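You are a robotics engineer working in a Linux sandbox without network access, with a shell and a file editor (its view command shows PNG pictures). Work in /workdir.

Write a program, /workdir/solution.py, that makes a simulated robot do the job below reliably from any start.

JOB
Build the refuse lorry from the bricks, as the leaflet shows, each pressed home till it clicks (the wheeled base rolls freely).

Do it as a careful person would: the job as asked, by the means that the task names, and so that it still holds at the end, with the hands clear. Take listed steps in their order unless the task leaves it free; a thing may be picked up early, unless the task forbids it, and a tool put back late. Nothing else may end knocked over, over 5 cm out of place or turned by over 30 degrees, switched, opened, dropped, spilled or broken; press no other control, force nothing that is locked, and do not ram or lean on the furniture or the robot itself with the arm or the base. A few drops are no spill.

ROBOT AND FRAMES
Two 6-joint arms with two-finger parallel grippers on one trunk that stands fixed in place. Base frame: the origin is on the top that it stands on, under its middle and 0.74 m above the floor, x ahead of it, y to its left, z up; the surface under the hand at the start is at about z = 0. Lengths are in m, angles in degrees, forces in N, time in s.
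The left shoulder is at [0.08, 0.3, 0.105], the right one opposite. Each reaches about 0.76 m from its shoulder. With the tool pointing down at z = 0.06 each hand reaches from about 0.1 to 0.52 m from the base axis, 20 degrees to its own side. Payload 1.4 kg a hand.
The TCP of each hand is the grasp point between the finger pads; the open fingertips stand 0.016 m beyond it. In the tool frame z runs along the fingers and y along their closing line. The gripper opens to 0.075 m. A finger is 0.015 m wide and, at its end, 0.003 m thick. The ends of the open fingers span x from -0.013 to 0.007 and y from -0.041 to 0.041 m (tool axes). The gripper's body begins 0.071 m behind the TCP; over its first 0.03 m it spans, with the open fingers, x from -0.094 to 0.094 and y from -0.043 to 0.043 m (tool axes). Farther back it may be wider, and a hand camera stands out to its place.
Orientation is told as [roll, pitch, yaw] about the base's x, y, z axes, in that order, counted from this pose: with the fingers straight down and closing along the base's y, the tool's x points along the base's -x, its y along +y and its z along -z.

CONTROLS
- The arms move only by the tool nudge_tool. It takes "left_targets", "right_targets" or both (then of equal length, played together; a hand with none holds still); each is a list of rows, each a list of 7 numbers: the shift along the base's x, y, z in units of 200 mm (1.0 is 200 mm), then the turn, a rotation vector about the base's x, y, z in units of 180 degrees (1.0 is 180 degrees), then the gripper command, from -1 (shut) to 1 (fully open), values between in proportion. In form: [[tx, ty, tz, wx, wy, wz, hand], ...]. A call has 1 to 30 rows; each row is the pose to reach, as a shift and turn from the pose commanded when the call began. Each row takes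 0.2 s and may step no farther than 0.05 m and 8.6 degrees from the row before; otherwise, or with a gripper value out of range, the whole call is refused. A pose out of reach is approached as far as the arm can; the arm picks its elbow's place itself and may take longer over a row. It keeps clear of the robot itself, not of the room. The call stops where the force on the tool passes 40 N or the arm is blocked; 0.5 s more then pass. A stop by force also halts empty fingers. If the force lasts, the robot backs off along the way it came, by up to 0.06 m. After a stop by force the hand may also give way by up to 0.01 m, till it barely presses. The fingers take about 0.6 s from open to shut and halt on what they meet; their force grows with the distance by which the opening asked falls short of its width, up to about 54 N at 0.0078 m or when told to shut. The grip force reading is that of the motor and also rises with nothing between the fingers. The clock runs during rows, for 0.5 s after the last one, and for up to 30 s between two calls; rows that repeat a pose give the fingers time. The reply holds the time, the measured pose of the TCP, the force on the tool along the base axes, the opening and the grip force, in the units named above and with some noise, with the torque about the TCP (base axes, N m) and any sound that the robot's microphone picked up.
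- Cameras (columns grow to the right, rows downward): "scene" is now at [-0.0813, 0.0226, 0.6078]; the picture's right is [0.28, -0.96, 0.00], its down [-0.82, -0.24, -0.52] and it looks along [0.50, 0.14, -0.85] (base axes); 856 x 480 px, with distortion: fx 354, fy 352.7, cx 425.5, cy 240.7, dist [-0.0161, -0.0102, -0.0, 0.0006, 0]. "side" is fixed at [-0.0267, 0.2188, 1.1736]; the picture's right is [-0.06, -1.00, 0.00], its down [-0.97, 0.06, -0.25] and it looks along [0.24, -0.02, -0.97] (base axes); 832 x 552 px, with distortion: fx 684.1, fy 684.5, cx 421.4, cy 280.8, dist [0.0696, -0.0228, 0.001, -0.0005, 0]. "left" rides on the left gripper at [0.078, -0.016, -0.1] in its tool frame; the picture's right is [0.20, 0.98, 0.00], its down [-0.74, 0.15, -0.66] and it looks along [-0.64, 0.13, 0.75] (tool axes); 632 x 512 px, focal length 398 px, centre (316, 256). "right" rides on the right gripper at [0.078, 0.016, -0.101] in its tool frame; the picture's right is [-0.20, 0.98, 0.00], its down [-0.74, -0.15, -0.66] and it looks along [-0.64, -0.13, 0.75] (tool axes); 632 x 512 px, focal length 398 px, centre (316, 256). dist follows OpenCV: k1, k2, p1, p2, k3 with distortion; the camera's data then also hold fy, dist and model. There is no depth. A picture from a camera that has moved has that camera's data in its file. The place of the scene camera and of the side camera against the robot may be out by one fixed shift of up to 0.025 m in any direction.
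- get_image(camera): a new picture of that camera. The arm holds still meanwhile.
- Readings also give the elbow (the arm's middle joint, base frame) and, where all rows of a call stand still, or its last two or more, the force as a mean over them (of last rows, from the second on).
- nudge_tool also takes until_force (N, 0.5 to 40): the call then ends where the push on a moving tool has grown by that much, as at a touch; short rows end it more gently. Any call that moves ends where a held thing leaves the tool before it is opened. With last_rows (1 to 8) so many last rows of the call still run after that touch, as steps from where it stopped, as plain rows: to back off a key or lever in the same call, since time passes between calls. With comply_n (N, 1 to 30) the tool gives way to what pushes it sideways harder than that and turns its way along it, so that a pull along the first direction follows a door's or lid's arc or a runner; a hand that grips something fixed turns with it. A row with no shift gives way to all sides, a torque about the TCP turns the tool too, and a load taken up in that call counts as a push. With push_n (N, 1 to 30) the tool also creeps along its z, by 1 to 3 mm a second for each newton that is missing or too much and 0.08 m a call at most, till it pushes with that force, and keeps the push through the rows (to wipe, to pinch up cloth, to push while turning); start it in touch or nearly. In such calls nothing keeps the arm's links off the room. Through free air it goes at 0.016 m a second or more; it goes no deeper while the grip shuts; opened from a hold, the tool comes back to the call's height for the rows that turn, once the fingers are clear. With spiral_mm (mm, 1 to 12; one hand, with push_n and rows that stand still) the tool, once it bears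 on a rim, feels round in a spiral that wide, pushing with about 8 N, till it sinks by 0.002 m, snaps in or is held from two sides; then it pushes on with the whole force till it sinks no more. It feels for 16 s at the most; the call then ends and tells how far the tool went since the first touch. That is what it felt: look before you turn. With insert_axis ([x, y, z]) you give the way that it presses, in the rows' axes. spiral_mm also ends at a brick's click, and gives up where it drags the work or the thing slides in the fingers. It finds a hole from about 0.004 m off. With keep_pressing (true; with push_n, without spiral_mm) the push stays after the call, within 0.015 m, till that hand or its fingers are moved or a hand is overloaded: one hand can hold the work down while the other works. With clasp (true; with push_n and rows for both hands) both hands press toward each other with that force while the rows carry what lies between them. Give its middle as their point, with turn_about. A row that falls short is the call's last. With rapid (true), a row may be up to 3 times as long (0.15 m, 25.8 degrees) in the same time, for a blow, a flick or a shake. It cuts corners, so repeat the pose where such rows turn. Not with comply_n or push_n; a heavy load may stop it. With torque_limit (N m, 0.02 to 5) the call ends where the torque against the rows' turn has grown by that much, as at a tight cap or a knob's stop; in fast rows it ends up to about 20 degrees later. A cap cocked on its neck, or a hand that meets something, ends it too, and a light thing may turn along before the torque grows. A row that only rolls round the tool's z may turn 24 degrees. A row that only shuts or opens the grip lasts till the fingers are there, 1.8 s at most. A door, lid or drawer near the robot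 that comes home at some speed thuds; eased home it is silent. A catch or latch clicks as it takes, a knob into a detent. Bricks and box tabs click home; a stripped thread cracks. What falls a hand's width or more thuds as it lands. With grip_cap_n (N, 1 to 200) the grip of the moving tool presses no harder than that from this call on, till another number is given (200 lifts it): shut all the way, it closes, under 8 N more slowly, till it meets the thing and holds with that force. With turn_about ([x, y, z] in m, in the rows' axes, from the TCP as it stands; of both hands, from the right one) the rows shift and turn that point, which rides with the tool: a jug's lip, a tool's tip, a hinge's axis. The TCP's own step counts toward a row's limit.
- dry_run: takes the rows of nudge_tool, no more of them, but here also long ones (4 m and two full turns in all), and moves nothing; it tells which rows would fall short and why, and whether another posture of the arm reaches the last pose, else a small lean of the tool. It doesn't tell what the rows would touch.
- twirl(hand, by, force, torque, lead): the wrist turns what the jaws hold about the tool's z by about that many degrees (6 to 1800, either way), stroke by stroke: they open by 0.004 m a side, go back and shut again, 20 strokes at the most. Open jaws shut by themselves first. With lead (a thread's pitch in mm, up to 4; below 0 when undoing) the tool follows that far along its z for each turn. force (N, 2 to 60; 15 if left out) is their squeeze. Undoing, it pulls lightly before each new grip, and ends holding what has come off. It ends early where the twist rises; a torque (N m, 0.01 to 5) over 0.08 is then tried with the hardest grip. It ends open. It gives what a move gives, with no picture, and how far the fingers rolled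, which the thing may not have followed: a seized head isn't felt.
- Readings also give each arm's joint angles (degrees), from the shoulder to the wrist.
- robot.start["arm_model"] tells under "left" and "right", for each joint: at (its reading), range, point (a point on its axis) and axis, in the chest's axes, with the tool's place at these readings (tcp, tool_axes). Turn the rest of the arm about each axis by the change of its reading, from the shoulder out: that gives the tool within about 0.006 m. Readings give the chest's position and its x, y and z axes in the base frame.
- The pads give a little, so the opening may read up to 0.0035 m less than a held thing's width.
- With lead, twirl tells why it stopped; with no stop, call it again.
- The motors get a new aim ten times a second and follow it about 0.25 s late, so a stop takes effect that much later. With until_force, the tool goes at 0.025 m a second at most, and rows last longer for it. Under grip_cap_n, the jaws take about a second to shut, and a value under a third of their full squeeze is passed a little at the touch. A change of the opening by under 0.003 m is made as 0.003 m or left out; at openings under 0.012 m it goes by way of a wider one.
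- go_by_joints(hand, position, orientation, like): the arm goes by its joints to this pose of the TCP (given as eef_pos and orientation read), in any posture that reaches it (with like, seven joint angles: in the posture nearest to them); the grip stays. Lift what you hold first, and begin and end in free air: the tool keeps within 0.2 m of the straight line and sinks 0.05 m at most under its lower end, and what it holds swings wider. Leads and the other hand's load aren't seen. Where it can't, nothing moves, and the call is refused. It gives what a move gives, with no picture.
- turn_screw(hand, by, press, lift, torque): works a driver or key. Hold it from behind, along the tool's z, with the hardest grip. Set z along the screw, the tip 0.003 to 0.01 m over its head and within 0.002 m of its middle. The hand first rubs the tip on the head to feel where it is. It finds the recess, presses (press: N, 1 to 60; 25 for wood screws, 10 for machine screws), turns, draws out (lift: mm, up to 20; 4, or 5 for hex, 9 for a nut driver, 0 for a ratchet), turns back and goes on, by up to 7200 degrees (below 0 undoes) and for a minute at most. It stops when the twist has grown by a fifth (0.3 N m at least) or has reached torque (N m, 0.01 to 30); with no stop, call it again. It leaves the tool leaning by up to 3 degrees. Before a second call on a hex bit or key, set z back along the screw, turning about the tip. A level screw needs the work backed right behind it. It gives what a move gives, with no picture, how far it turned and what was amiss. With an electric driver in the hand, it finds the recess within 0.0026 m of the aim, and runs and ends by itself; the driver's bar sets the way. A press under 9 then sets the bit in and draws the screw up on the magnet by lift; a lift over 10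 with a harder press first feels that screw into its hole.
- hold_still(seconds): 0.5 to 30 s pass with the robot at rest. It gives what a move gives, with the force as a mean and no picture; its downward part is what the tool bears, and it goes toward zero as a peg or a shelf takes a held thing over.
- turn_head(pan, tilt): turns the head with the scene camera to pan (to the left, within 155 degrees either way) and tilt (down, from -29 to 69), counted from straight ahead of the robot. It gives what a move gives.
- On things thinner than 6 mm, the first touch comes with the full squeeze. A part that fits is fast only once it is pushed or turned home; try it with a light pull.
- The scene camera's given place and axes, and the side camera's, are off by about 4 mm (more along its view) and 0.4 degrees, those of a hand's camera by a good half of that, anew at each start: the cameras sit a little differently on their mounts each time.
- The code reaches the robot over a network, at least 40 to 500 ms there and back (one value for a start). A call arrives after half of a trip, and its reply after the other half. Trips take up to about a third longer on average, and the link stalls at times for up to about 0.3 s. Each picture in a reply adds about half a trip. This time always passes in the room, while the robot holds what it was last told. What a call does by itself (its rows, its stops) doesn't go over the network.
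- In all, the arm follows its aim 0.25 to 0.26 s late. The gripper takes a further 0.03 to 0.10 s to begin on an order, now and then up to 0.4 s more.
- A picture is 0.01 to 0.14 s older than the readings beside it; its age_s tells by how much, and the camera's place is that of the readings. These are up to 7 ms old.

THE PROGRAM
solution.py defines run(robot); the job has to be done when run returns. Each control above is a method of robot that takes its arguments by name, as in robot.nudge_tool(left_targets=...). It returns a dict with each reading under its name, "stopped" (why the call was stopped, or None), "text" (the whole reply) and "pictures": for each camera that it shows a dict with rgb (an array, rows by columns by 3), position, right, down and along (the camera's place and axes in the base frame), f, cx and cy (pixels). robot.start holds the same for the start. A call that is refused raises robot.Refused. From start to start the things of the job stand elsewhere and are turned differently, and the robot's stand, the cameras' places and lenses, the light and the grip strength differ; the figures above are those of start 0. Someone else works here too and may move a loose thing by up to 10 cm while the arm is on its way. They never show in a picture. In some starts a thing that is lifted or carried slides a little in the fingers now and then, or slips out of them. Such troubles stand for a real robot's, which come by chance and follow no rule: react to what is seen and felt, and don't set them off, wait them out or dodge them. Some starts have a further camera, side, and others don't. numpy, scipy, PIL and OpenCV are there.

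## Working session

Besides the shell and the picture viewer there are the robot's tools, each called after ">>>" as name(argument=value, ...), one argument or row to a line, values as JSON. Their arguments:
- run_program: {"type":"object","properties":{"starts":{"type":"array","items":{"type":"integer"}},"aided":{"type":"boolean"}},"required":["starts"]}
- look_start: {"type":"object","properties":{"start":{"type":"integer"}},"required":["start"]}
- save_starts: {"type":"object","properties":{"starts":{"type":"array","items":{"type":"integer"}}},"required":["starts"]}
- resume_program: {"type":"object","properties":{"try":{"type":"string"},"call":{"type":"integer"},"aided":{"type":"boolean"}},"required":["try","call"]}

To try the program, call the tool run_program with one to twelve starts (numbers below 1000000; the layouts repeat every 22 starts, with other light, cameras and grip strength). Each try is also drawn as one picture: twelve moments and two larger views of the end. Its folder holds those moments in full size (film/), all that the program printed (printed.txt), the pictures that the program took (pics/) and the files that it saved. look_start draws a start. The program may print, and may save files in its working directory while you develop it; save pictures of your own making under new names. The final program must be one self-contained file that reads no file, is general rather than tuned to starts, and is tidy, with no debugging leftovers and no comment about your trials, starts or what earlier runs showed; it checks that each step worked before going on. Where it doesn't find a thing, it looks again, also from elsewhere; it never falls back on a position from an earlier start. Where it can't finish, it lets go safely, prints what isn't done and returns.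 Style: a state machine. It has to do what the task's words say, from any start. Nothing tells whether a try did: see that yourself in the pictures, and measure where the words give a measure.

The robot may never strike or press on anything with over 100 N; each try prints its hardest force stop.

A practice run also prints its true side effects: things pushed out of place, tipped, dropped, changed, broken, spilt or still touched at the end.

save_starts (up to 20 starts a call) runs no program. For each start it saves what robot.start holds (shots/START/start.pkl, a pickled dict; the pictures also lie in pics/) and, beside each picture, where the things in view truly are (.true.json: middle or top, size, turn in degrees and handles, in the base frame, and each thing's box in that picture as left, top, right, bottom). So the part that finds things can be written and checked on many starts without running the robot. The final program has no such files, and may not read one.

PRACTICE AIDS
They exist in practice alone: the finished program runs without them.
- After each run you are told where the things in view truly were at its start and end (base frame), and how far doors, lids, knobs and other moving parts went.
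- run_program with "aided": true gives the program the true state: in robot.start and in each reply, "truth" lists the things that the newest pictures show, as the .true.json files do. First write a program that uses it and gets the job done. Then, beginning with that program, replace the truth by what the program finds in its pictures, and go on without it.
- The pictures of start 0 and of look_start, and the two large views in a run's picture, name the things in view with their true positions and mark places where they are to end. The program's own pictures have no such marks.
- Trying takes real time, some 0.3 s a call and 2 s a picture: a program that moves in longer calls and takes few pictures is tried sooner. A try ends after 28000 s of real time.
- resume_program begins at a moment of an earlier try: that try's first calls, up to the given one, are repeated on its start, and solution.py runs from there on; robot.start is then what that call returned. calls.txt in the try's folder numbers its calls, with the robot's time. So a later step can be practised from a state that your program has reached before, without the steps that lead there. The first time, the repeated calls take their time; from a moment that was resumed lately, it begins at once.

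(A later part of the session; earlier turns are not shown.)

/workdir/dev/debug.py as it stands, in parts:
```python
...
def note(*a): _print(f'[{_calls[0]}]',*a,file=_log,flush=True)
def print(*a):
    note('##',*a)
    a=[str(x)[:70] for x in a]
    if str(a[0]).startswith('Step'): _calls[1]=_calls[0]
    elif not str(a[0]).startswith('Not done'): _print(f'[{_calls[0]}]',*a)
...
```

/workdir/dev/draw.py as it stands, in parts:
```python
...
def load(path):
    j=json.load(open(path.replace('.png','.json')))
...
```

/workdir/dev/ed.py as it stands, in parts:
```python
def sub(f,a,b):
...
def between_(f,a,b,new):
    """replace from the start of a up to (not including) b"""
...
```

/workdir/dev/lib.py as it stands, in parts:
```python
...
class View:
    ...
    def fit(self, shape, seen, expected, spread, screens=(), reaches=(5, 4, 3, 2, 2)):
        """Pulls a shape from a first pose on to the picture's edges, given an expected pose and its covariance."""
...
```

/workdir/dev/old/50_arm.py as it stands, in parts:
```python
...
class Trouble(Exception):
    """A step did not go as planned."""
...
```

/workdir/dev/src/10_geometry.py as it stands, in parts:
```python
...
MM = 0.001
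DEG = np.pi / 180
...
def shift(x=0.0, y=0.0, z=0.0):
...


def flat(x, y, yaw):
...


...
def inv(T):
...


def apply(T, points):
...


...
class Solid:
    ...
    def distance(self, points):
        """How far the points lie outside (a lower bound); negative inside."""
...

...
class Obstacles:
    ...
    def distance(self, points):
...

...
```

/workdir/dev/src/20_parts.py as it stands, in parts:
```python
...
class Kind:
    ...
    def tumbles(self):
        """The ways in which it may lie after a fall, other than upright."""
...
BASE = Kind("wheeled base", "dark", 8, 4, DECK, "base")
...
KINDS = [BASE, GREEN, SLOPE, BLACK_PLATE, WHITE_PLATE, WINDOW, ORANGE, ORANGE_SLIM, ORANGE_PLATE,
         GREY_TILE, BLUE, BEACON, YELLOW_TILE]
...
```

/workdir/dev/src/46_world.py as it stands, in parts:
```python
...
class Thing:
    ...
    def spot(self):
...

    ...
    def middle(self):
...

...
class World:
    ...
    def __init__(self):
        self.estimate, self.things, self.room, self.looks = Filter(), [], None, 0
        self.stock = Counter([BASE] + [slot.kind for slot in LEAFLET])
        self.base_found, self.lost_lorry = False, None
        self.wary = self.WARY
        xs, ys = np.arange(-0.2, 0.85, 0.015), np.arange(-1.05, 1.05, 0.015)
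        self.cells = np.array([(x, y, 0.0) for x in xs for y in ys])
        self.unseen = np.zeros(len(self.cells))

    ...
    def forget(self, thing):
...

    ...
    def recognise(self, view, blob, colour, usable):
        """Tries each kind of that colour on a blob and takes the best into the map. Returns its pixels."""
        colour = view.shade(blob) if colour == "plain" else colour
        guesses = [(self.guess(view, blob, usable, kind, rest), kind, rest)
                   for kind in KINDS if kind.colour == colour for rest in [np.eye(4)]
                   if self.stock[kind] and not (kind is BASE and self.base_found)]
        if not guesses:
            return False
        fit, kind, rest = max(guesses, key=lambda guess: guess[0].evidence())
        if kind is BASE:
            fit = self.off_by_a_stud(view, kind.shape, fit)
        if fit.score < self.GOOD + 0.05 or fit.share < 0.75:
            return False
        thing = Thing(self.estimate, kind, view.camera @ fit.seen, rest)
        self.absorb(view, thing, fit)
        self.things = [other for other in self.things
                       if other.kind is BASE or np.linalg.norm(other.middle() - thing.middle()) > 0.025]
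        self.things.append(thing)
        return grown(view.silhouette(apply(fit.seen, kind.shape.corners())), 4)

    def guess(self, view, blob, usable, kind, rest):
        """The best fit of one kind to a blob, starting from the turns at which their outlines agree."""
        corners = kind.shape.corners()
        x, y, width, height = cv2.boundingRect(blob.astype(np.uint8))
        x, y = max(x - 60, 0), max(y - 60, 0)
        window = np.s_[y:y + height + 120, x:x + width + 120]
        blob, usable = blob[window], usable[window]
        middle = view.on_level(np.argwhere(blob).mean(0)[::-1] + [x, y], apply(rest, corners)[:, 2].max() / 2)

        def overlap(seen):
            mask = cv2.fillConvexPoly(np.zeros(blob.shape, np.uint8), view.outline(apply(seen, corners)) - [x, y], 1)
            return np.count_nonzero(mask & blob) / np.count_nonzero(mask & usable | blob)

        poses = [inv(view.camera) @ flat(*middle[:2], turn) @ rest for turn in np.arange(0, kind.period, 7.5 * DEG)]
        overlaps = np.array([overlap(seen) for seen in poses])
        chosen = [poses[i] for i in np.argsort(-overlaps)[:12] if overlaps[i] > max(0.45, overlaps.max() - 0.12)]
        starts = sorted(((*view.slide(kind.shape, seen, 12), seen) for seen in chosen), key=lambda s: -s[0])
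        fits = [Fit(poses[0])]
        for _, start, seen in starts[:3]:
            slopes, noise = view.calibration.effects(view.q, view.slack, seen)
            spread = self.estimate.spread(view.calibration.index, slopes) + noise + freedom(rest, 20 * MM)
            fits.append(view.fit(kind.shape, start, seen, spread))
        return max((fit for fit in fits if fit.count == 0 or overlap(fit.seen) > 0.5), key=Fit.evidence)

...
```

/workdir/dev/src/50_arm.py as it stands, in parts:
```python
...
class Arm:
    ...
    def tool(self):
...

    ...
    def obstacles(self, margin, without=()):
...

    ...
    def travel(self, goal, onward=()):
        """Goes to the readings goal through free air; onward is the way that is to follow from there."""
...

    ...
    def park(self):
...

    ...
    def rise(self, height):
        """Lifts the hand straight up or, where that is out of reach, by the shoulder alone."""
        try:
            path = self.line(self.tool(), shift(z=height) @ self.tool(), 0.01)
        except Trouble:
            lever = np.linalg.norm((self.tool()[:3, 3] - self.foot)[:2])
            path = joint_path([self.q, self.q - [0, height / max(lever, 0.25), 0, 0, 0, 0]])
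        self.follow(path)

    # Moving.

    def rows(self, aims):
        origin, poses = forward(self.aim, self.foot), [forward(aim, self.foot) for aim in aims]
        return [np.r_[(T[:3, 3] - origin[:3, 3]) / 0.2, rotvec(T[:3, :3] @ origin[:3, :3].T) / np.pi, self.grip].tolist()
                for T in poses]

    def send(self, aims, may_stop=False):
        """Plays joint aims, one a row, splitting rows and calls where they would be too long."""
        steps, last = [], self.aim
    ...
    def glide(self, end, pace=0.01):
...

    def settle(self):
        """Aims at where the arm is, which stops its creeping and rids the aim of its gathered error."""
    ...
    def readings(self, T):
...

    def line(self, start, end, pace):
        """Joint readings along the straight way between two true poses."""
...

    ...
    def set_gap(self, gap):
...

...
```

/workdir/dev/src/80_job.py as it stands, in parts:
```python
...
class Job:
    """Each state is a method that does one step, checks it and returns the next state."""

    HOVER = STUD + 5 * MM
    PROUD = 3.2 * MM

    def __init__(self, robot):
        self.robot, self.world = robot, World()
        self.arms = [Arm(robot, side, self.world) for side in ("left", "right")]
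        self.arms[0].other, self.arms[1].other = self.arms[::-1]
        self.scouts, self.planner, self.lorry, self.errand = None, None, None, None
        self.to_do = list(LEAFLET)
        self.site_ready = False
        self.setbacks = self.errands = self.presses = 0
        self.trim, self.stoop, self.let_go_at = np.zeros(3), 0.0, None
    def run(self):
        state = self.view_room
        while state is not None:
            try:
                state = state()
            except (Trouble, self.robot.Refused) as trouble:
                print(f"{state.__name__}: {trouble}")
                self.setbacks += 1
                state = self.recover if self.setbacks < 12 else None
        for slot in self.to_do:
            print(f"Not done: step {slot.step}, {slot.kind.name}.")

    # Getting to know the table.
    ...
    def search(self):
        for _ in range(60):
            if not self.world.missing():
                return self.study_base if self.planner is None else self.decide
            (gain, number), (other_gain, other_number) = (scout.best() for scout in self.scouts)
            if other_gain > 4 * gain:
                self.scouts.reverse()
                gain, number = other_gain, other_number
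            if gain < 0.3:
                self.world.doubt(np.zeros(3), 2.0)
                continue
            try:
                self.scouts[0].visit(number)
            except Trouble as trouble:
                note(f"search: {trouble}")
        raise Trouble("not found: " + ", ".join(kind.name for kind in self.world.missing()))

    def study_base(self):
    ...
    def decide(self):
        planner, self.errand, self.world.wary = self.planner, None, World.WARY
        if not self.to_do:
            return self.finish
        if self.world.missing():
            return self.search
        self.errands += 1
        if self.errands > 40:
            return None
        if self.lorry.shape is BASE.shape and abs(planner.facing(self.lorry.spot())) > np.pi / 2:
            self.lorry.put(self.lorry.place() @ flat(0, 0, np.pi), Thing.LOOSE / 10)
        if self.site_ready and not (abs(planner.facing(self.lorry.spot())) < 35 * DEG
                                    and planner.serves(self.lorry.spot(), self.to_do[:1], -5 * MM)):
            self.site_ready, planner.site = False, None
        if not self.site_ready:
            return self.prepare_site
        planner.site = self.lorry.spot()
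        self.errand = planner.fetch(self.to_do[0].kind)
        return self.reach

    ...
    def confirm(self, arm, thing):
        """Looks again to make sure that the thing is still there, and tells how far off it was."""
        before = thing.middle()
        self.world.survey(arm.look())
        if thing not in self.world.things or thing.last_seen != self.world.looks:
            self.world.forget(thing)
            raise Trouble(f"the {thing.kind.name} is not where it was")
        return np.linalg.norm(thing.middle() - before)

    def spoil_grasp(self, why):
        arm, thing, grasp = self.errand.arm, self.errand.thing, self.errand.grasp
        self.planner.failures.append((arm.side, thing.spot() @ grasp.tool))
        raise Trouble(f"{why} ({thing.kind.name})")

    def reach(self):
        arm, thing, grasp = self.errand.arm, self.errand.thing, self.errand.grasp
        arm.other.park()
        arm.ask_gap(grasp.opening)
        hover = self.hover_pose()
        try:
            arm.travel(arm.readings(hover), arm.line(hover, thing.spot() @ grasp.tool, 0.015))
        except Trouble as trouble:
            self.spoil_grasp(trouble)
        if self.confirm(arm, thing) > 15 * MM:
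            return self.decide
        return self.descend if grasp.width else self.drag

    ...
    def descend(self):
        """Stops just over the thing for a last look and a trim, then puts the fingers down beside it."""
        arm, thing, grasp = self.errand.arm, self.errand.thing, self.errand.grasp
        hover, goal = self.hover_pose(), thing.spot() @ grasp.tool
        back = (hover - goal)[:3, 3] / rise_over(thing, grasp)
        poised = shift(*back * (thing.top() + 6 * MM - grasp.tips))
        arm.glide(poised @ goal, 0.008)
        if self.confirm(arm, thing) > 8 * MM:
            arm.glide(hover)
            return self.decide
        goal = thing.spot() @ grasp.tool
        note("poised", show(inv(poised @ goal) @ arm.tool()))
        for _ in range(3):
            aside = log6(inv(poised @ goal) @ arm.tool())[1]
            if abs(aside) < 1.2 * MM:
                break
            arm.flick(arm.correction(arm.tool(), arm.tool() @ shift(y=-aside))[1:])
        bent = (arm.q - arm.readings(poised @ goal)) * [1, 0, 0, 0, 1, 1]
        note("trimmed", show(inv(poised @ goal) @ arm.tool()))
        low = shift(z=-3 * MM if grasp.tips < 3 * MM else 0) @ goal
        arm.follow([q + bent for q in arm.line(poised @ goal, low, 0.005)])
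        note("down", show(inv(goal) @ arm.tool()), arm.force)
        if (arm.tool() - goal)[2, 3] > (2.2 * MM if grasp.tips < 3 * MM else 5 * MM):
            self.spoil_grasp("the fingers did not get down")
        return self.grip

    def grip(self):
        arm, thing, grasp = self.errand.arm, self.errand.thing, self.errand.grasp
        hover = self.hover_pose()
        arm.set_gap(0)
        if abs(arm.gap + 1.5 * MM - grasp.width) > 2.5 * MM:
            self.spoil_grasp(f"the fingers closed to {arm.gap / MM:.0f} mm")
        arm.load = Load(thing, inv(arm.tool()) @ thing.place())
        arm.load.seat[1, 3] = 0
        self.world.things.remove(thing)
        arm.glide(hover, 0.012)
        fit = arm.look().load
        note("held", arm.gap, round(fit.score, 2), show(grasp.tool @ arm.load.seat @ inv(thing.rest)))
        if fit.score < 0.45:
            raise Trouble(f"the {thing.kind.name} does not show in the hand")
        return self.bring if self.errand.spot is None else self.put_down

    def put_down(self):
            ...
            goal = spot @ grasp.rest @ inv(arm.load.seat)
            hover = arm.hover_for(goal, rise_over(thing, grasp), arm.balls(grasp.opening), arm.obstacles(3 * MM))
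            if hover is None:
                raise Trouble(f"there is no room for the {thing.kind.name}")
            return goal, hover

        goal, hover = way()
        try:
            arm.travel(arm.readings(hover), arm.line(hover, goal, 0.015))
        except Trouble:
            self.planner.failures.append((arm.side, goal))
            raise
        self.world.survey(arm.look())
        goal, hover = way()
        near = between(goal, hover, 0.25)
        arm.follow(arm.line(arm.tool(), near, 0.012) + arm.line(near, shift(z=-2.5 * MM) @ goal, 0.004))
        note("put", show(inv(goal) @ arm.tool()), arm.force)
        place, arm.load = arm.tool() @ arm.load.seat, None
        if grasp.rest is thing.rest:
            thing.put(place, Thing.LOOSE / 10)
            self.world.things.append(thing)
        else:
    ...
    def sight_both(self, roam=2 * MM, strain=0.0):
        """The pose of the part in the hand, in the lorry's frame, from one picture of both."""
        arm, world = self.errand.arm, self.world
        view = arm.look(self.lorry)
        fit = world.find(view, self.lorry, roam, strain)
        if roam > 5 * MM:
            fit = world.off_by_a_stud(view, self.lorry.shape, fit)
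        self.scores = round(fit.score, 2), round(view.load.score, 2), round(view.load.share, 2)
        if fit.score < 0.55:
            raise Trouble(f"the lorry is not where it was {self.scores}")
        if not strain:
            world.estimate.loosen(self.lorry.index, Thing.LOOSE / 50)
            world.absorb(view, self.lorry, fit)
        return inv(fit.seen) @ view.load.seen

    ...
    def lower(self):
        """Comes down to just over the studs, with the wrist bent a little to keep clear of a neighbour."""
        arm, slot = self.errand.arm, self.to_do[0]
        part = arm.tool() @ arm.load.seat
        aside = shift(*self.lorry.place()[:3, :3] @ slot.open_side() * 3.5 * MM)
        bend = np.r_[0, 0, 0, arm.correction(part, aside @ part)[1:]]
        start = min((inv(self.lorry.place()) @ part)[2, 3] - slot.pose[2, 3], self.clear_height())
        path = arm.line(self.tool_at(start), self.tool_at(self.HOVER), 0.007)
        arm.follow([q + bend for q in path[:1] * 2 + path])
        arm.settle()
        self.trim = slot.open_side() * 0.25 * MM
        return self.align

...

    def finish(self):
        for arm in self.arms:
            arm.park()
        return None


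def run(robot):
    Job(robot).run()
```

```bash
cd /workdir; cat dev/src/70_plans.py dev/debug.py dev/brief.sh dev/ed.py dev/build.py
```

```text
# ---------------------------------------------------------------- planning where to grip and where to put down

class Grasp:
    """A pose of the tool over a thing's spot on the table; rest is how the thing is to lie when it is set down.

    With no width it is the pose in which the shut fingers press on the thing's top.
    """

    def __init__(self, tool, width, tips, rest, true=False):
        self.tool, self.width, self.tips, self.rest, self.true = tool, width, tips, rest, true
        self.opening = min(width + 16 * MM, OPENING) if width else 0.0


def grasps(thing):
    """The ways to grip a thing, the plainest first. The true ones serve for building."""
    kind, found = thing.kind, []
    size = np.abs(thing.rest[:3, :3]) @ [kind.length, kind.width, kind.height]
    if kind.form == "round":
        size = np.minimum(size, kind.length)
    for quarter, tilt, offset in itertools.product(range(4), range(-48, 49, 8), (0, -1, 1)):
        free, width = size[:2] if quarter % 2 == 0 else size[1::-1]
        by_ends = width > kind.length - 1 * MM
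        tips = 9 * MM if size[2] > 10 * MM and (by_ends or kind is not SLOPE) else 1.5 * MM
        along = offset * (free / 2 - 8 * MM)
        if kind is BASE:
            tips, along = max(19 * MM, thing.top() - 70 * MM), offset * 10 * MM
        elif kind.width < 20 * MM and by_ends and thing.upright():
            along = 1.0 * MM
        across_studs = abs(thing.rest[1 - quarter % 2, 2]) > 0.1
        if width < OPENING - 8 * MM and not across_studs and (offset == 0 or free > 20 * MM and kind is not BEACON):
            tip = (along, 0, tips + 7 * MM * abs(np.sin(tilt * DEG)))
            tool = flat(0, 0, quarter * np.pi / 2) @ pose(ry(tilt * DEG) @ DOWN, tip) @ shift(z=-TIP)
            true = by_ends and tilt == offset == 0 and thing.upright()
            found.append((abs(tilt) / 16 + 2 * abs(offset) + 0.4 * (not by_ends), Grasp(tool, width, tips, thing.rest, true)))
    return [grasp for _, grasp in sorted(found, key=lambda pair: pair[0])]


def next_grasps(thing):
    """The grasps that bring a part on: those for building or, if it has tumbled, those that turn it toward upright."""
    if thing.upright():
        return [grasp for grasp in grasps(thing) if grasp.true]
    found, lean = [], thing.lean()
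    target = 90 * DEG if lean > 100 * DEG else 0.0
    for short, grasp, way in itertools.product((0, 10 * DEG), grasps(thing), (-1, 1)):
        turn = exp6(np.r_[0, 0, 0, grasp.tool[:3, 1] * way * (lean - target - short)])
        rest = thing.kind.resting((turn @ thing.rest)[:3, :3])
        balls = hand_balls(grasp.opening, "left")
        heights = apply(rest @ inv(thing.rest) @ grasp.tool, balls[:, :3])[:, 2] - balls[:, 3]
        if abs(rest[2, 2] - np.cos(target + short)) < 0.01 and abs(rest[2, 0]) < 0.8 and heights.min() > 0:
            found.append(Grasp(grasp.tool, grasp.width, grasp.tips, rest))
    return found


def touches(thing, arm):
    """The ways to press the shut fingers on a thing's top, the plainest first."""
    found, spot = [], thing.spot()
    corners = np.array([(x, y, 16) for x in (-7, 7) for y in (-3, 3)]) * MM
    for pitch, roll, twist in itertools.product((30, 15, 0, -15, -30, -44, -57), range(-40, 41, 20), range(-110, 111, 55)):
        R = rz(bearing(spot[:3, 3] - arm.foot)) @ ry(pitch * DEG) @ rx(roll * DEG) @ rz(twist * DEG) @ DOWN
        tips = corners @ R.T
        lowest = np.average(tips, axis=0, weights=np.exp(-tips[:, 2] / (2 * MM)))
        tool = inv(spot) @ pose(R, spot[:3, 3] + thing.top() * UP - [*lowest[:2], tips[:, 2].min()])
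        found.append((abs(pitch) + abs(roll) + abs(twist) / 10, Grasp(tool, 0.0, thing.top(), thing.rest)))
    return [grasp for _, grasp in sorted(found, key=lambda pair: pair[0])]


def rise_over(thing, grasp):
    return max(60 * MM, thing.top() + 20 * MM - grasp.tips)


class Errand:
    """An arm is to take a thing by a grasp and bring it to a spot on the table or, with none, into the lorry."""

    def __init__(self, arm, thing, grasp, spot=None):
        self.arm, self.thing, self.grasp, self.spot = arm, thing, grasp, spot


class Planner:
    """Works out errands from the map."""

    ELBOW_ROOM = 35 * MM

    def __init__(self, world, builder):
        self.world, self.builder = world, builder
        self.site = None
        self.failures = []

    def failed_before(self, arm, T):
        return any(side == arm.side and np.abs(T - known)[:3, :3].max() < 0.1
                   and np.abs(T - known)[:3, 3].max() < 12 * MM for side, known in self.failures)

    def usable(self, arm, thing, candidates, spot=None, margin=3 * MM):
        """Those of the candidate grasps that an arm can come down to, with the thing at its own spot or another."""
        spot = thing.spot() if spot is None else spot
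        if np.linalg.norm(spot[:3, 3] - arm.foot) > 0.8:
            return
        obstacles = arm.obstacles(margin, [thing])
        for grasp in candidates:
            T = spot @ grasp.tool
            if not self.failed_before(arm, T) and arm.hover_for(
                    T, rise_over(thing, grasp), arm.balls(grasp.opening), obstacles) is not None:
                yield grasp

    def can_put(self, arm, load, grasp, spot, obstacles):
        T = spot @ grasp.rest @ inv(load.seat)
        return not self.failed_before(arm, T) and arm.hover_for(
            T, rise_over(load.thing, grasp), arm.balls(grasp.opening, load), obstacles) is not None

    def free_spots(self, arm, thing, for_builder):
        """Spots on the table with room round them, those that suit the arms best first."""
        cells = self.world.cells[self.world.room.is_open(self.world.cells, 50 * MM)]
        others = [solid for other in self.world.things if other is not thing for solid in other.bulk()]
        lorry = box((-0.064, -0.047, 0), (0.064, 0.047, 0.1)).moved(self.site)
        room = Obstacles((others, 0), ([lorry], self.ELBOW_ROOM)).distance(cells + 3 * MM * UP)
        room -= np.hypot(thing.kind.length, thing.kind.width) / 2
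        reaches = [np.linalg.norm((cells - user.foot)[:, :2], axis=1) for user in (arm, self.builder)]
        cost = np.abs(reaches[0] - 0.32) + np.abs(reaches[1] - 0.32) * (2 if for_builder else 0.3)
        cost += 3 * np.maximum(0.03 - room, 0) + 0.2 * np.linalg.norm(cells - thing.middle(), axis=1)
        cost += np.maximum(0.18 - np.linalg.norm(cells - self.site[:3, 3], axis=1), 0)
        allowed = (room > 4 * MM) & (reaches[0] > 0.2) & (reaches[0] < 0.6)
        if for_builder:
            allowed &= (reaches[1] > 0.2) & (reaches[1] < 0.44)
        chosen = []
        for cell in cells[allowed][np.argsort(cost[allowed])]:
            if len(chosen) < 25 and all(np.linalg.norm(cell - other) > 25 * MM for other in chosen):
                chosen.append(cell)
        return chosen

    def spot_for(self, arm, load, grasp, for_builder):
        """Where an arm can put a load down; if it is for the builder, so that he can take it on from there."""
        obstacles, wanted = arm.obstacles(8 * MM, [load.thing]), next_grasps(load.thing)[:12] if for_builder else []
        heading = bearing((grasp.rest @ inv(load.seat))[:3, 1])
        for cell in self.free_spots(arm, load.thing, for_builder):
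            for twist in (0, -30, 30, -60, 60, -90, 90):
                spot = flat(*cell[:2], bearing(cell - arm.foot) + (90 + twist) * DEG - heading)
                if self.can_put(arm, load, grasp, spot, obstacles) and (
                        not for_builder or any(self.usable(self.builder, load.thing, wanted, spot, 8 * MM))):
                    return spot
        return None

    def arms_for(self, thing):
        return sorted((self.builder, self.builder.other), key=lambda arm: np.linalg.norm(thing.middle() - arm.foot))

    def carry(self, thing, arms, candidates, for_builder):
        """An errand that brings a thing to a free spot."""
        for arm in arms:
            for grasp in itertools.islice(self.usable(arm, thing, candidates), 4):
                spot = self.spot_for(arm, Load(thing, inv(grasp.tool) @ thing.rest), grasp, for_builder)
                if spot is not None:
                    return Errand(arm, thing, grasp, spot)
        return None

    def first_errand(self, things, *choices):
        """The first errand that one of these ways finds for one of these things: at ease, or else in cramped room."""
        for ways in choices:
            for wary, way, thing in itertools.product((World.WARY, 0.0), ways, things):
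                self.world.wary = wary
                errand = way(thing)
                if errand is not None:
                    return errand
        return None

    def fetch(self, kind):
        """The next errand on the way to having a part of this kind in the builder's hand."""
        things = sorted((thing for thing in self.world.things if thing.kind is kind),
                        key=lambda thing: np.linalg.norm(thing.middle() - self.site[:3, 3]))
        errand = self.first_errand(things, (self.pick, self.ferry), (self.put_aside,), (self.drag,), (self.make_room,))
        if errand is None:
            self.failures.clear()
            raise Trouble(f"no hand can get at the {kind.name}")
        return errand

    def pick(self, thing):
        if not thing.upright():
            return self.carry(thing, [self.builder], next_grasps(thing), False)
        return next((Errand(self.builder, thing, grasp) for grasp in self.usable(self.builder, thing, next_grasps(thing))), None)

    def ferry(self, thing):
        return self.carry(thing, self.arms_for(thing), grasps(thing), True)

    def put_aside(self, thing):
        return self.carry(thing, self.arms_for(thing), grasps(thing), False)

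    def drag(self, thing):
        """An errand that draws a thing, which is too far or too hemmed in to be gripped, toward the open table."""
        room, here = self.world.room, thing.spot()
        fixed = Obstacles((room.fixtures + room.plates + room.mast, 0))
        loose = Obstacles(([solid for other in self.world.things if other is not thing for solid in other.bulk()], 0))

        def ease(point):
            reach = min(np.linalg.norm((point - foot)[:2]) for foot in room.feet)
            return min(fixed.distance(point[None] + 5 * MM * UP)[0], 0.15) - 2 * max(reach - 0.5, 0)

        def is_free(way):
            body = apply(thing.place(), thing.shape.points[::8]) * [1, 1, 0] + 3 * MM * UP
            rooms = [np.minimum(fixed.distance(body + way * share), loose.distance(body + way * share)).min()
                     for share in np.linspace(0, 1, 6)]
            return min(rooms[1:]) > min(rooms[0] - 1 * MM, 8 * MM) and room.on_table(body + way).all()

        # A tall, slim part would topple if it were drawn broadside.
        slim = thing.upright() and thing.kind.width < thing.kind.height
        turns = (-12, 0, 12, 168, 180, 192) if slim else range(0, 360, 20)
        ways = [here[:3, :3] @ rz(turn * DEG) @ [length, 0, 0] for turn in turns for length in (0.04, 0.08)]
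        ways = [way for way in sorted(ways, key=lambda way: -ease(here[:3, 3] + way))
                if ease(here[:3, 3] + way) > ease(here[:3, 3]) + 8 * MM and is_free(way)]
        for arm in self.arms_for(thing):
            candidates = list(itertools.islice(self.usable(arm, thing, touches(thing, arm)), 20))
            for way in ways:
                halfway = self.usable(arm, thing, candidates, shift(*way / 2) @ here)
                for grasp in self.usable(arm, thing, halfway, shift(*way) @ here):
                    return Errand(arm, thing, grasp, shift(*way) @ here)
        return None

    def make_room(self, thing):
        """An errand that takes away one of a thing's neighbours."""
        others = [(np.linalg.norm(other.middle() - thing.middle()), other) for other in self.world.things
                  if other is not thing and other.kind is not BASE]
        errands = (self.put_aside(other) for distance, other in sorted(others, key=lambda pair: pair[0]) if distance < 0.12)
        return next((errand for errand in errands if errand is not None), None)

    # The building site.

    def facing(self, spot):
        """How far a lorry at this spot is from standing broadside to the builder."""
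        return wrap(flat_terms(spot)[2] - bearing(spot[:3, 3] - self.builder.foot) + np.pi / 2)

    def serves(self, spot, slots, margin):
        """Whether the builder can bring the parts to these slots of a lorry at this spot."""
        arm, room = self.builder, self.world.room
        obstacles = Obstacles((room.fixtures, room.doubt + margin), (room.mast, 20 * MM + margin))
        balls = arm.balls(OPENING)
        for slot in slots:
            seat = inv(pose(rz(np.pi / 2) @ DOWN, (0, 0, 8 * MM + TIP)))
            for turn in (0, np.pi) if slot.kind is SLOPE else (0,):
                T = spot @ slot.pose_for(seat) @ flat(0, 0, turn) @ inv(seat)
                for height in (T[2, 3], max(T[2, 3] + 15 * MM, 0.145 if slot.step > 7 else 0.1)):
                    q = arm.solve(shift(z=height - T[2, 3]) @ T, 1.5 * DEG + margin * 4)
                    if q is None or arm.clearance(q, balls, obstacles, 0) < 15 * MM + margin:
                        return False
        return True

    def in_the_way(self, spot):
        ground = box((-0.064, -0.047, -1), (0.064, 0.047, 1)).moved(spot)
        return [thing for thing in self.world.things if thing.kind is not BASE
                and ground.distance(thing.bulk()[0].corners).min() < self.ELBOW_ROOM]

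    def choose_site(self, lorry, slots):
        """The spot where the lorry is best built: broadside to the builder, with few things to clear away."""
        foot, here = self.builder.foot, lorry.spot()
        spots = [flat(*(foot + rz(swing * DEG) @ [reach, 0, 0])[:2], (swing - 90 + askew) * DEG)
                 for swing in range(-90, 91, 6) for reach in (0.28, 0.3, 0.32, 0.34) for askew in (0, -12, 12)]
        corners = BASE.shape.corners()
        spots = [spot for spot in spots if self.world.room.is_open(apply(spot, corners), 30 * MM).all()]

        def cost(spot):
            return (len(self.in_the_way(spot)) + abs(self.facing(spot)) + 10 * abs(np.linalg.norm((spot[:3, 3] - foot)[:2]) - 0.31)
                    + 2 * np.linalg.norm(spot[:3, 3] - here[:3, 3]) + 8 * max(0.2 - abs(spot[1, 3]), 0))

        ranked = sorted([(cost(spot) + 1, spot) for spot in spots]
                        + [(cost(here), here)] * bool(abs(self.facing(here)) < 20 * DEG), key=lambda pair: pair[0])
        for _, spot in ranked:
            if self.serves(spot, slots, 10 * MM) and (spot is here or self.shift_lorry(lorry, spot) is not None):
                return spot
        raise Trouble("there is no place to build the lorry")

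    def shift_lorry(self, lorry, spot):
        obstacles = self.builder.obstacles(5 * MM, [lorry] + self.in_the_way(spot))
        turns = (0, np.pi) if lorry.shape is BASE.shape else (0,)
        for grasp, turn in itertools.product(itertools.islice(self.usable(self.builder, lorry, grasps(lorry)), 6), turns):
            if self.can_put(self.builder, Load(lorry, inv(grasp.tool)), grasp, spot @ flat(0, 0, turn), obstacles):
                return Errand(self.builder, lorry, grasp, spot @ flat(0, 0, turn))
        return None
import pickle,time
np.set_printoptions(precision=2,suppress=True,linewidth=200,legacy='1.25')
def show(T): return np.r_[T[:3,3]/MM,rotvec(T[:3,:3])/DEG].round(1)
_log=open('notes.txt','w');_calls=[0,60]
_print=print
def note(*a): _print(f'[{_calls[0]}]',*a,file=_log,flush=True)
def print(*a):
    note('##',*a)
    a=[str(x)[:70] for x in a]
    if str(a[0]).startswith('Step'): _calls[1]=_calls[0]
    elif not str(a[0]).startswith('Not done'): _print(f'[{_calls[0]}]',*a)
def _wrap(name):
    f=getattr(Job,name)
    def g(self):
        e=self.errand
        note('>',name,round(time.process_time()),*((e.arm.side,e.thing.kind.name,flat_terms(e.thing.spot())*[1,1,1/DEG],'tilt',round(np.arccos(-e.grasp.tool[2,2])/DEG),'w',e.grasp.width,'to',None if e.spot is None else flat_terms(e.spot)*[1,1,1/DEG]) if name=='reach' else ()))
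        r=f(self)
        if name=='study_base': pickle.dump(dict(heads=[(v.rgb,v.camera,v.focal,v.centre) for v in self.world.room.views],things=[(t.kind.name,t.place()) for t in self.world.things]),open('map.pkl','wb'))
        return r
    g.__name__=name;setattr(Job,name,g)
for _n in 'view_room search study_base decide prepare_site reach drag descend grip put_down bring lower align press start_over release inspect recover finish'.split():
    if hasattr(Job,_n): _wrap(_n)
class _Cap(Exception): pass
class _Counted:
    def __init__(s,r): s._r=r
    def __getattr__(s,n):
        f=getattr(s._r,n)
        if n in('start','Refused'): return f
        def g(**k):
            _calls[0]+=1
            if _calls[0]-_calls[1]>220: raise _Cap
            r=f(**k)
            if r.get('stopped') or (n!='dry_run' and 'out of reach' in r['text']): note('!!',n,[l for l in r['text'].split('\n') if not l.startswith(('left_','right_','chest','head','truth'))])
            return r
        return g
def run(robot):
    pickle.dump({k:(v if k!='pictures' else {c:{a:b for a,b in p.items() if a!='rgb'} for c,p in v.items()}) for k,v in robot.start.items()},open('start.pkl','wb'))
    j=Job(_Counted(robot))
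    try: j.run()
    except _Cap: _print('CAP')
    _print('placed',20-len(j.to_do),'cpu',round(time.process_time()))
#!/bin/bash
# condensed notes: dev/brief.sh run [from call] [to call]
awk -v a=${2:-0} -v b=${3:-99999} '{n=substr($1,2)+0} n>=a&&n<=b' $1/notes.txt | grep -v "^\[[0-9]*\] > \(decide\|descend\|inspect\|grip\|bring\|lower\|align\|press\|release\|put_down\)" | grep -v "poised\|trimmed\|flick\|Not done" | awk '/align/{n++; last=$0; next} {if(n){print "   (" n " aligns)", last; n=0}; print}' | cut -c1-150
def sub(f,a,b):
    f='dev/src/'+f if '/' not in f else f
    s=open(f).read();assert s.count(a)==1,(f,a,s.count(a));open(f,'w').write(s.replace(a,b))
def between_(f,a,b,new):
    """replace from the start of a up to (not including) b"""
    f='dev/src/'+f if '/' not in f else f
    s=open(f).read();assert s.count(a)==1,(f,a,s.count(a));i=s.index(a);j=s.index(b,i+1) if b else len(s);open(f,'w').write(s[:i]+new+s[j:])
import sys,glob,os
here=os.path.dirname(os.path.abspath(__file__))
upto=int(os.environ.get('UPTO',99))
files=[f for f in sorted(glob.glob(here+'/src/[0-9][0-9]_*.py')) if int(os.path.basename(f)[:2])<=upto]
text=''.join(open(f).read() for f in files)
open(here+'/lib.py','w').write(text)
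text=text.rstrip('\n')+'\n'+''.join('\n\n'+open(f).read() for f in sys.argv[1:])
open(os.environ.get('OUT',here+'/../solution.py'),'w').write(text)
```

```bash
cd /workdir; cat > /tmp/e.py <<'EOF'
import sys; sys.path.insert(0,'dev')
from ed import *
J='80_job.py'
sub(J,"""                state = self.recover if self.setbacks < 12 else None
        for slot in self.to_do:
            print(f"Not done: step {slot.step}, {slot.kind.name}.")
""","""                state = self.recover if self.setbacks < self.PATIENCE else self.give_up
        for slot in self.to_do:
            print(f"Not done: step {slot.step}, {slot.kind.name}.")
""")
sub(J,"""    PROUD = 3.2 * MM
""","""    PROUD = 3.2 * MM
    PATIENCE = 25
""")
sub(J,"""            except Trouble as trouble:
                note(f"search: {trouble}")
""","""            except Trouble as trouble:
                note(f"search: {trouble}")
                self.scouts[0].arm.settle()
""")
sub(J,"""        if self.errands > 40:
            return None
""","""        if self.errands > 2 * self.PATIENCE:
            return self.give_up
""")
between_(J,"    def spoil_grasp(self, why):","    def reach(self):","")
sub(J,"""        try:
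            arm.travel(arm.readings(hover), arm.line(hover, thing.spot() @ grasp.tool, 0.015))
        except Trouble as trouble:
            self.spoil_grasp(trouble)
""","""        self.errand.aim = thing.spot() @ grasp.tool
        arm.travel(arm.readings(hover), arm.line(hover, shift(z=-4 * MM) @ self.errand.aim, 0.015))
""")
sub(J,"""        self.planner.failures.append((arm.side, thing.spot() @ grasp.tool))
        start = shift""","""        self.planner.failures.append((arm.side, self.errand.aim))
        start = shift""")
sub(J,"""self.spoil_grasp("the fingers did not get down")""","""raise Trouble(f"the fingers did not get down beside the {thing.kind.name}")""")
sub(J,"""self.spoil_grasp(f"the fingers closed to {arm.gap / MM:.0f} mm")
""","""raise Trouble(f"the fingers closed to {arm.gap / MM:.0f} mm on the {thing.kind.name}")
        self.errand.aim = None
""")
sub(J,"""        try:
            arm.travel(arm.readings(hover), arm.line(hover, goal, 0.015))
        except Trouble:
            self.planner.failures.append((arm.side, goal))
            raise
""","""        self.errand.aim = goal
        arm.travel(arm.readings(hover), arm.line(hover, shift(z=-4 * MM) @ goal, 0.015))
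""")
sub(J,"""        arm.settle()
        if arm.load is not None and abs(arm.gap""","""        if self.errand.aim is not None:
            self.planner.failures.append((arm.side, self.errand.aim))
        arm.settle()
        if arm.load is not None and abs(arm.gap""")
sub(J,"""        if fit.score < 0.55:
            raise Trouble(f"the lorry""","""        if fit.score < (0.55 if roam > 5 * MM else 0.45):
            raise Trouble(f"the lorry""")
between_(J,"    def finish(self):","def run(robot)",'''    def finish(self):
        for arm in self.arms:
            arm.park()
        return None

    def give_up(self):
        """Sets down what a hand still holds and gets both hands clear, as far as each step can be made."""
        for arm in self.arms:
            for step in (arm.settle, arm.set_down, arm.park):
                try:
                    step()
                except (Trouble, self.robot.Refused) as trouble:
                    print(f"give_up: {trouble}")
        return None


''')
sub('70_plans.py',"""        self.arm, self.thing, self.grasp, self.spot = arm, thing, grasp, spot
""","""        self.arm, self.thing, self.grasp, self.spot = arm, thing, grasp, spot
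        self.aim = None
""")
sub('50_arm.py',"""    # Moving.
""",'''    def set_down(self):
        """Lowers a load on to whatever is under it, lets go and rises."""
        if self.load is not None:
            balls = self.load.balls()[:, :3]
            sinking = (shift(z=-depth) @ self.tool() for depth in np.arange(0, 0.4, 3 * MM))
            below = self.obstacles(0.0)
            end = next(T for T in sinking if min(below.distance(apply(T, balls)).min(), apply(T, balls)[:, 2].min()) < 0)
            self.glide(end, 0.006)
            self.load = None
            self.set_gap(self.gap + 16 * MM)
            self.rise(60 * MM)

    # Moving.
''')
W='46_world.py'
sub(W,"""        guesses = [(self.guess(view, blob, usable, kind, rest), kind, rest)
                   for kind in KINDS if kind.colour == colour for rest in [np.eye(4)]
                   if self.stock[kind] and not (kind is BASE and self.base_found)]
""","""        kinds = [kind for kind in KINDS if kind.colour == colour and self.stock[kind] and not (kind is BASE and self.base_found)]
        guesses = [(self.guess(view, blob, usable, kind, rest), kind, rest)
                   for kind in kinds for rest in [np.eye(4)] + (kind.tumbles() if self.fallen[kind] else [])]
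""")
sub(W,"""        self.base_found, self.lost_lorry = False, None
""","""        self.base_found, self.lost_lorry, self.fallen = False, None, Counter()
""")
sub(W,"""        poses = [inv(view.camera) @ flat(*middle[:2], turn) @ rest for turn in np.arange(0, kind.period, 7.5 * DEG)]
""","""        turns = np.arange(0, kind.period if abs(rest[2, 2]) > 0.99 else 2 * np.pi, 7.5 * DEG)
        poses = [inv(view.camera) @ flat(*middle[:2], turn) @ rest for turn in turns]
""")
sub(J,"""            self.world.forget(thing)
            arm.load = None
""","""            self.world.forget(thing)
            self.world.fallen[thing.kind] += 1
            arm.load = None
""")
EOF
python3 /tmp/e.py && python3 dev/build.py dev/debug.py && cat dev/bench.py | head -120
```

```text
"""Kinematic bench: runs the real Job logic with perfect sight on recorded and random layouts."""
import sys,os,time,pickle,json;sys.path.insert(0,os.path.dirname(__file__))
import lib;from lib import *
LOG=[]
lib.note=lambda *a:None;lib.show=lambda T:0;lib.print=lambda *a:LOG.append(' '.join(map(str,a)))
START=pickle.load(open('shots/0/start.pkl','rb'))
NAMES={'dark grey wheeled base':BASE,'green two-by-four brick':GREEN,'black two-by-four building plate':BLACK_PLATE,'orange two-by-four brick':ORANGE,'white two-by-four building plate':WHITE_PLATE,'green two-by-four sloped brick':SLOPE,'orange one-by-four brick':ORANGE_SLIM,'white one-by-four window frame':WINDOW,'grey two-by-four building tile':GREY_TILE}
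def truth(s): return json.load(open(f'shots/{s%22}/pics/000_scene.true.json'))['things']
class Rb:
    start=START
    class Refused(Exception): pass
ROOMS=pickle.load(open('dev/rooms.pkl','rb'))
def make_room(n,feet):
    low,high,mid,yaw=ROOMS[n];xc=high[0]-0.395;yc=(low[1]+high[1])/2
    class R(Room):
        def measure(s):
            s.frame=np.eye(4);s.low=np.array([xc-.402,yc-0.602,0]);s.high=np.array([xc+.402,yc+0.602,0])
            half=s.LEAFLET_WIDTH/2+.01;side=[(-.01,0),(s.LEAFLET_DEPTH-.01,s.LEAFLET_HEIGHT),(.3,s.LEAFLET_HEIGHT),(.3,0)]
            s.fixtures=s.walls()+[Solid([(x,y,z) for x,z in side for y in(-half,half)]).moved(shift(mid[0]+.015,mid[1]))];s.doubt=8*MM
    return R([],feet),xc,yc
def layout(seed):
    rng=np.random.default_rng(seed);room,xc,yc=make_room(seed%22,[np.array([.06,.3,.105]),np.array([.06,-.3,.105])])
    if seed<22: L=[(NAMES[t['name']],flat(*t['centre'][:2],t['yaw']*DEG)) for t in truth(seed)]
    else: L=[(BASE,flat(xc+rng.uniform(-.03,.08),yc+rng.uniform(-.06,.07),rng.uniform(0,6.3)))]
    need=Counter([s.kind for s in LEAFLET])-Counter(k for k,_ in L);c=L[0][1][:2,3]
    for k in need.elements():
        while True:
            a=rng.uniform(0,6.3);p=np.r_[c+rng.triangular(.1,.3,.58)*np.array([np.cos(a),np.sin(a)]),0];T=flat(*p[:2],rng.uniform(0,6.3))
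            if p[0]<xc-.3 or np.linalg.norm(p)<.09 or not room.on_table(p,.055) or not room.is_open(p[None],.025)[0] or not room.is_open(apply(T,k.shape.corners()),.004).all(): continue
            if min(np.linalg.norm(p[:2]-f[:2]) for f in room.feet)<.09 or np.linalg.norm(p[:2]-c)<.12: continue
            if min(np.linalg.norm(p-x[:3,3]) for _,x in L)>.078: break
        L.append((k,T))
    return room,L
class V: load=Fit(np.eye(4),score=1)
def b_send(s,aims,may_stop=False): s.calls+=1+len(aims)//30
def b_follow(s,path,press=0):
    balls=hand_balls(s.gap,s.side);room=s.world.room;ob=Obstacles((room.fixtures,0),(room.mast+s.other.bulk(),0))
    for q in path[::2]+path[-1:]:
        c=ob.clearances(np.r_[np.c_[apply(s.calibration.tool(q),balls[:,:3]),balls[:,3]],link_balls(*s.calibration.chain(q)[:2])])
        s.world.least=min(s.world.least,c.min())
    s.q=s.aim=path[-1];s.calls+=1+len(path)//30
def b_permits(s,path):
    b=hand_balls(OPENING,s.side)
    for q in path:
        pts,_,T=chain(q,s.foot);h=np.c_[apply(T,b[:,:3]),b[:,3]]
        if s.elbow_room(pts,h)<46*MM or (np.linalg.norm(h[:,:2],axis=1)-h[:,3]).min()<40*MM: return False
    return True
def b_gap(s,gap):
    s.ask_gap(gap);s.calls+=1;e=s.job.errand
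    s.gap=gap if gap else max(e.grasp.width-1.5*MM,0)
def b_look(s,background=None): s.calls+=1;return V
Arm.send,Arm.follow,Arm.permits,Arm.set_gap,Arm.look=b_send,b_follow,b_permits,b_gap,b_look
Arm.ask_gap=lambda s,g:setattr(s,'gap',g);Arm.settle=lambda s:None;Arm.flick=lambda s,c:None
World.survey=lambda s,v:None;Room.register=lambda s,t:None
class J(Job):
    def view_room(s): return s.study_base
    def search(s): return s.decide
    def confirm(s,arm,thing): arm.calls+=1;return 0.0
    def sight_both(s,*a,**k): return inv(s.lorry.place())@s.errand.arm.tool()@s.errand.arm.load.seat
    def grip(s):
        e=s.errand;e.arm.q=e.arm.readings(e.thing.spot()@e.grasp.tool);s.moves.append((e.arm.side[0],e.thing.kind.name,e.spot is None,s.world.wary>0));return Job.grip(s)
    def drag(s):
        s.drags+=1;return Job.drag(s)
    def put_down(s):
        e=s.errand;r=Job.put_down(s)
        if e.thing not in s.world.things:
            R=(e.spot@e.grasp.rest)[:3,:3]
            best=max(((np.trace((rz(a)@x[:3,:3]@rz(b)).T@R),a,x) for x in [np.eye(4)]+e.thing.kind.tumbles() for a in np.arange(0,360,3)*DEG for b in np.arange(0,6.2,e.thing.kind.period)),key=lambda z:z[0])
            s.world.things.append(Thing(s.world.estimate,e.thing.kind,flat(*e.spot[:2,3],best[1])@best[2],best[2]))
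        return r
    def align(s):
        s.errand.arm.follow([s.errand.arm.readings(s.tool_at(0))]);s.errand.arm.calls+=12;return s.release
    def inspect(s):
        slot=s.to_do[0];s.lorry.shape=s.lorry.shape.joined(slot.kind.shape,slot.pose);s.world.stock[slot.kind]-=1;s.to_do.pop(0);s.setbacks=s.errands=s.presses=0;return s.decide
    def finish(s):
        for a in s.arms: a.park()
def setup(seed):
    room,L=layout(seed);j=J(Rb);w=j.world;w.room=room;w.least=1;j.moves=[];j.drags=0;w.looks=seed
    w.estimate.mean[:]=0
    for a in j.arms: a.q=a.aim=PARKED.copy();a.calls=0;a.job=j
    w.things=[Thing(w.estimate,k,T) for k,T in L]
    if os.environ.get('TUMBLE'):
        rng=np.random.default_rng(seed)
        for i in rng.choice(np.arange(1,21),3,replace=False):
            t=w.things[i];r=t.kind.tumbles();r=r[rng.integers(len(r))];w.things[i]=Thing(w.estimate,t.kind,t.spot()@r,r)
    return j
def one(seed,prepare=None):
    LOG.clear();t=time.time();j=setup(seed)
    if prepare: prepare(j)
    j.run();msgs=Counter(l for l in LOG if not l.startswith('Not done'))
    where=[(flat_terms(x.spot())*[1,1,1/DEG]).round(2).tolist()+[round(x.lean()/DEG)] for x in j.world.things if j.to_do and x.kind is j.to_do[0].kind]
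    return seed,len(j.to_do),(len(j.moves),j.drags),sum(not m[3] for m in j.moves),sum(a.calls for a in j.arms),round(j.world.least/MM),round(time.time()-t),dict(msgs),where,None if j.planner.site is None else flat_terms(j.planner.site).round(2).tolist()
if __name__=='__main__':
    from multiprocessing import Pool
    a,b=int(sys.argv[1]),int(sys.argv[2]);R=[]
    for r in Pool(2).imap(one,range(a,b)):
        R.append(r)
        if r[1] or r[7] or len(sys.argv)>3: print(*r,flush=True)
    print('failed',sum(r[1]>0 for r in R),'of',len(R),'moves',np.mean([r[2] for r in R],0).round(2),'tight',sum(r[3] for r in R),'calls',np.mean([r[4] for r in R]).round(),'least',min(r[5] for r in R),'time',np.mean([r[6] for r in R]).round())
```

```bash
cd /workdir; time OMP_NUM_THREADS=1 python3 dev/bench.py 0 22 2>&1 | cut -c1-260 | tail -12
```

```text
0 0 (33, 0) 0 702 24 3 {'reach: the left arm has no free way': 1} [] [0.36, 0.2, -1.88]
19 0 (36, 0) 1 767 21 7 {'reach: the left arm has no free way': 3} [] [0.32, -0.15, -1.05]
failed 0 of 22 moves [32.27  0.5 ] tight 13 calls 700.0 least 10 time 3.0
real	0m37.501s
user	1m11.182s
sys	0m0.309s
```

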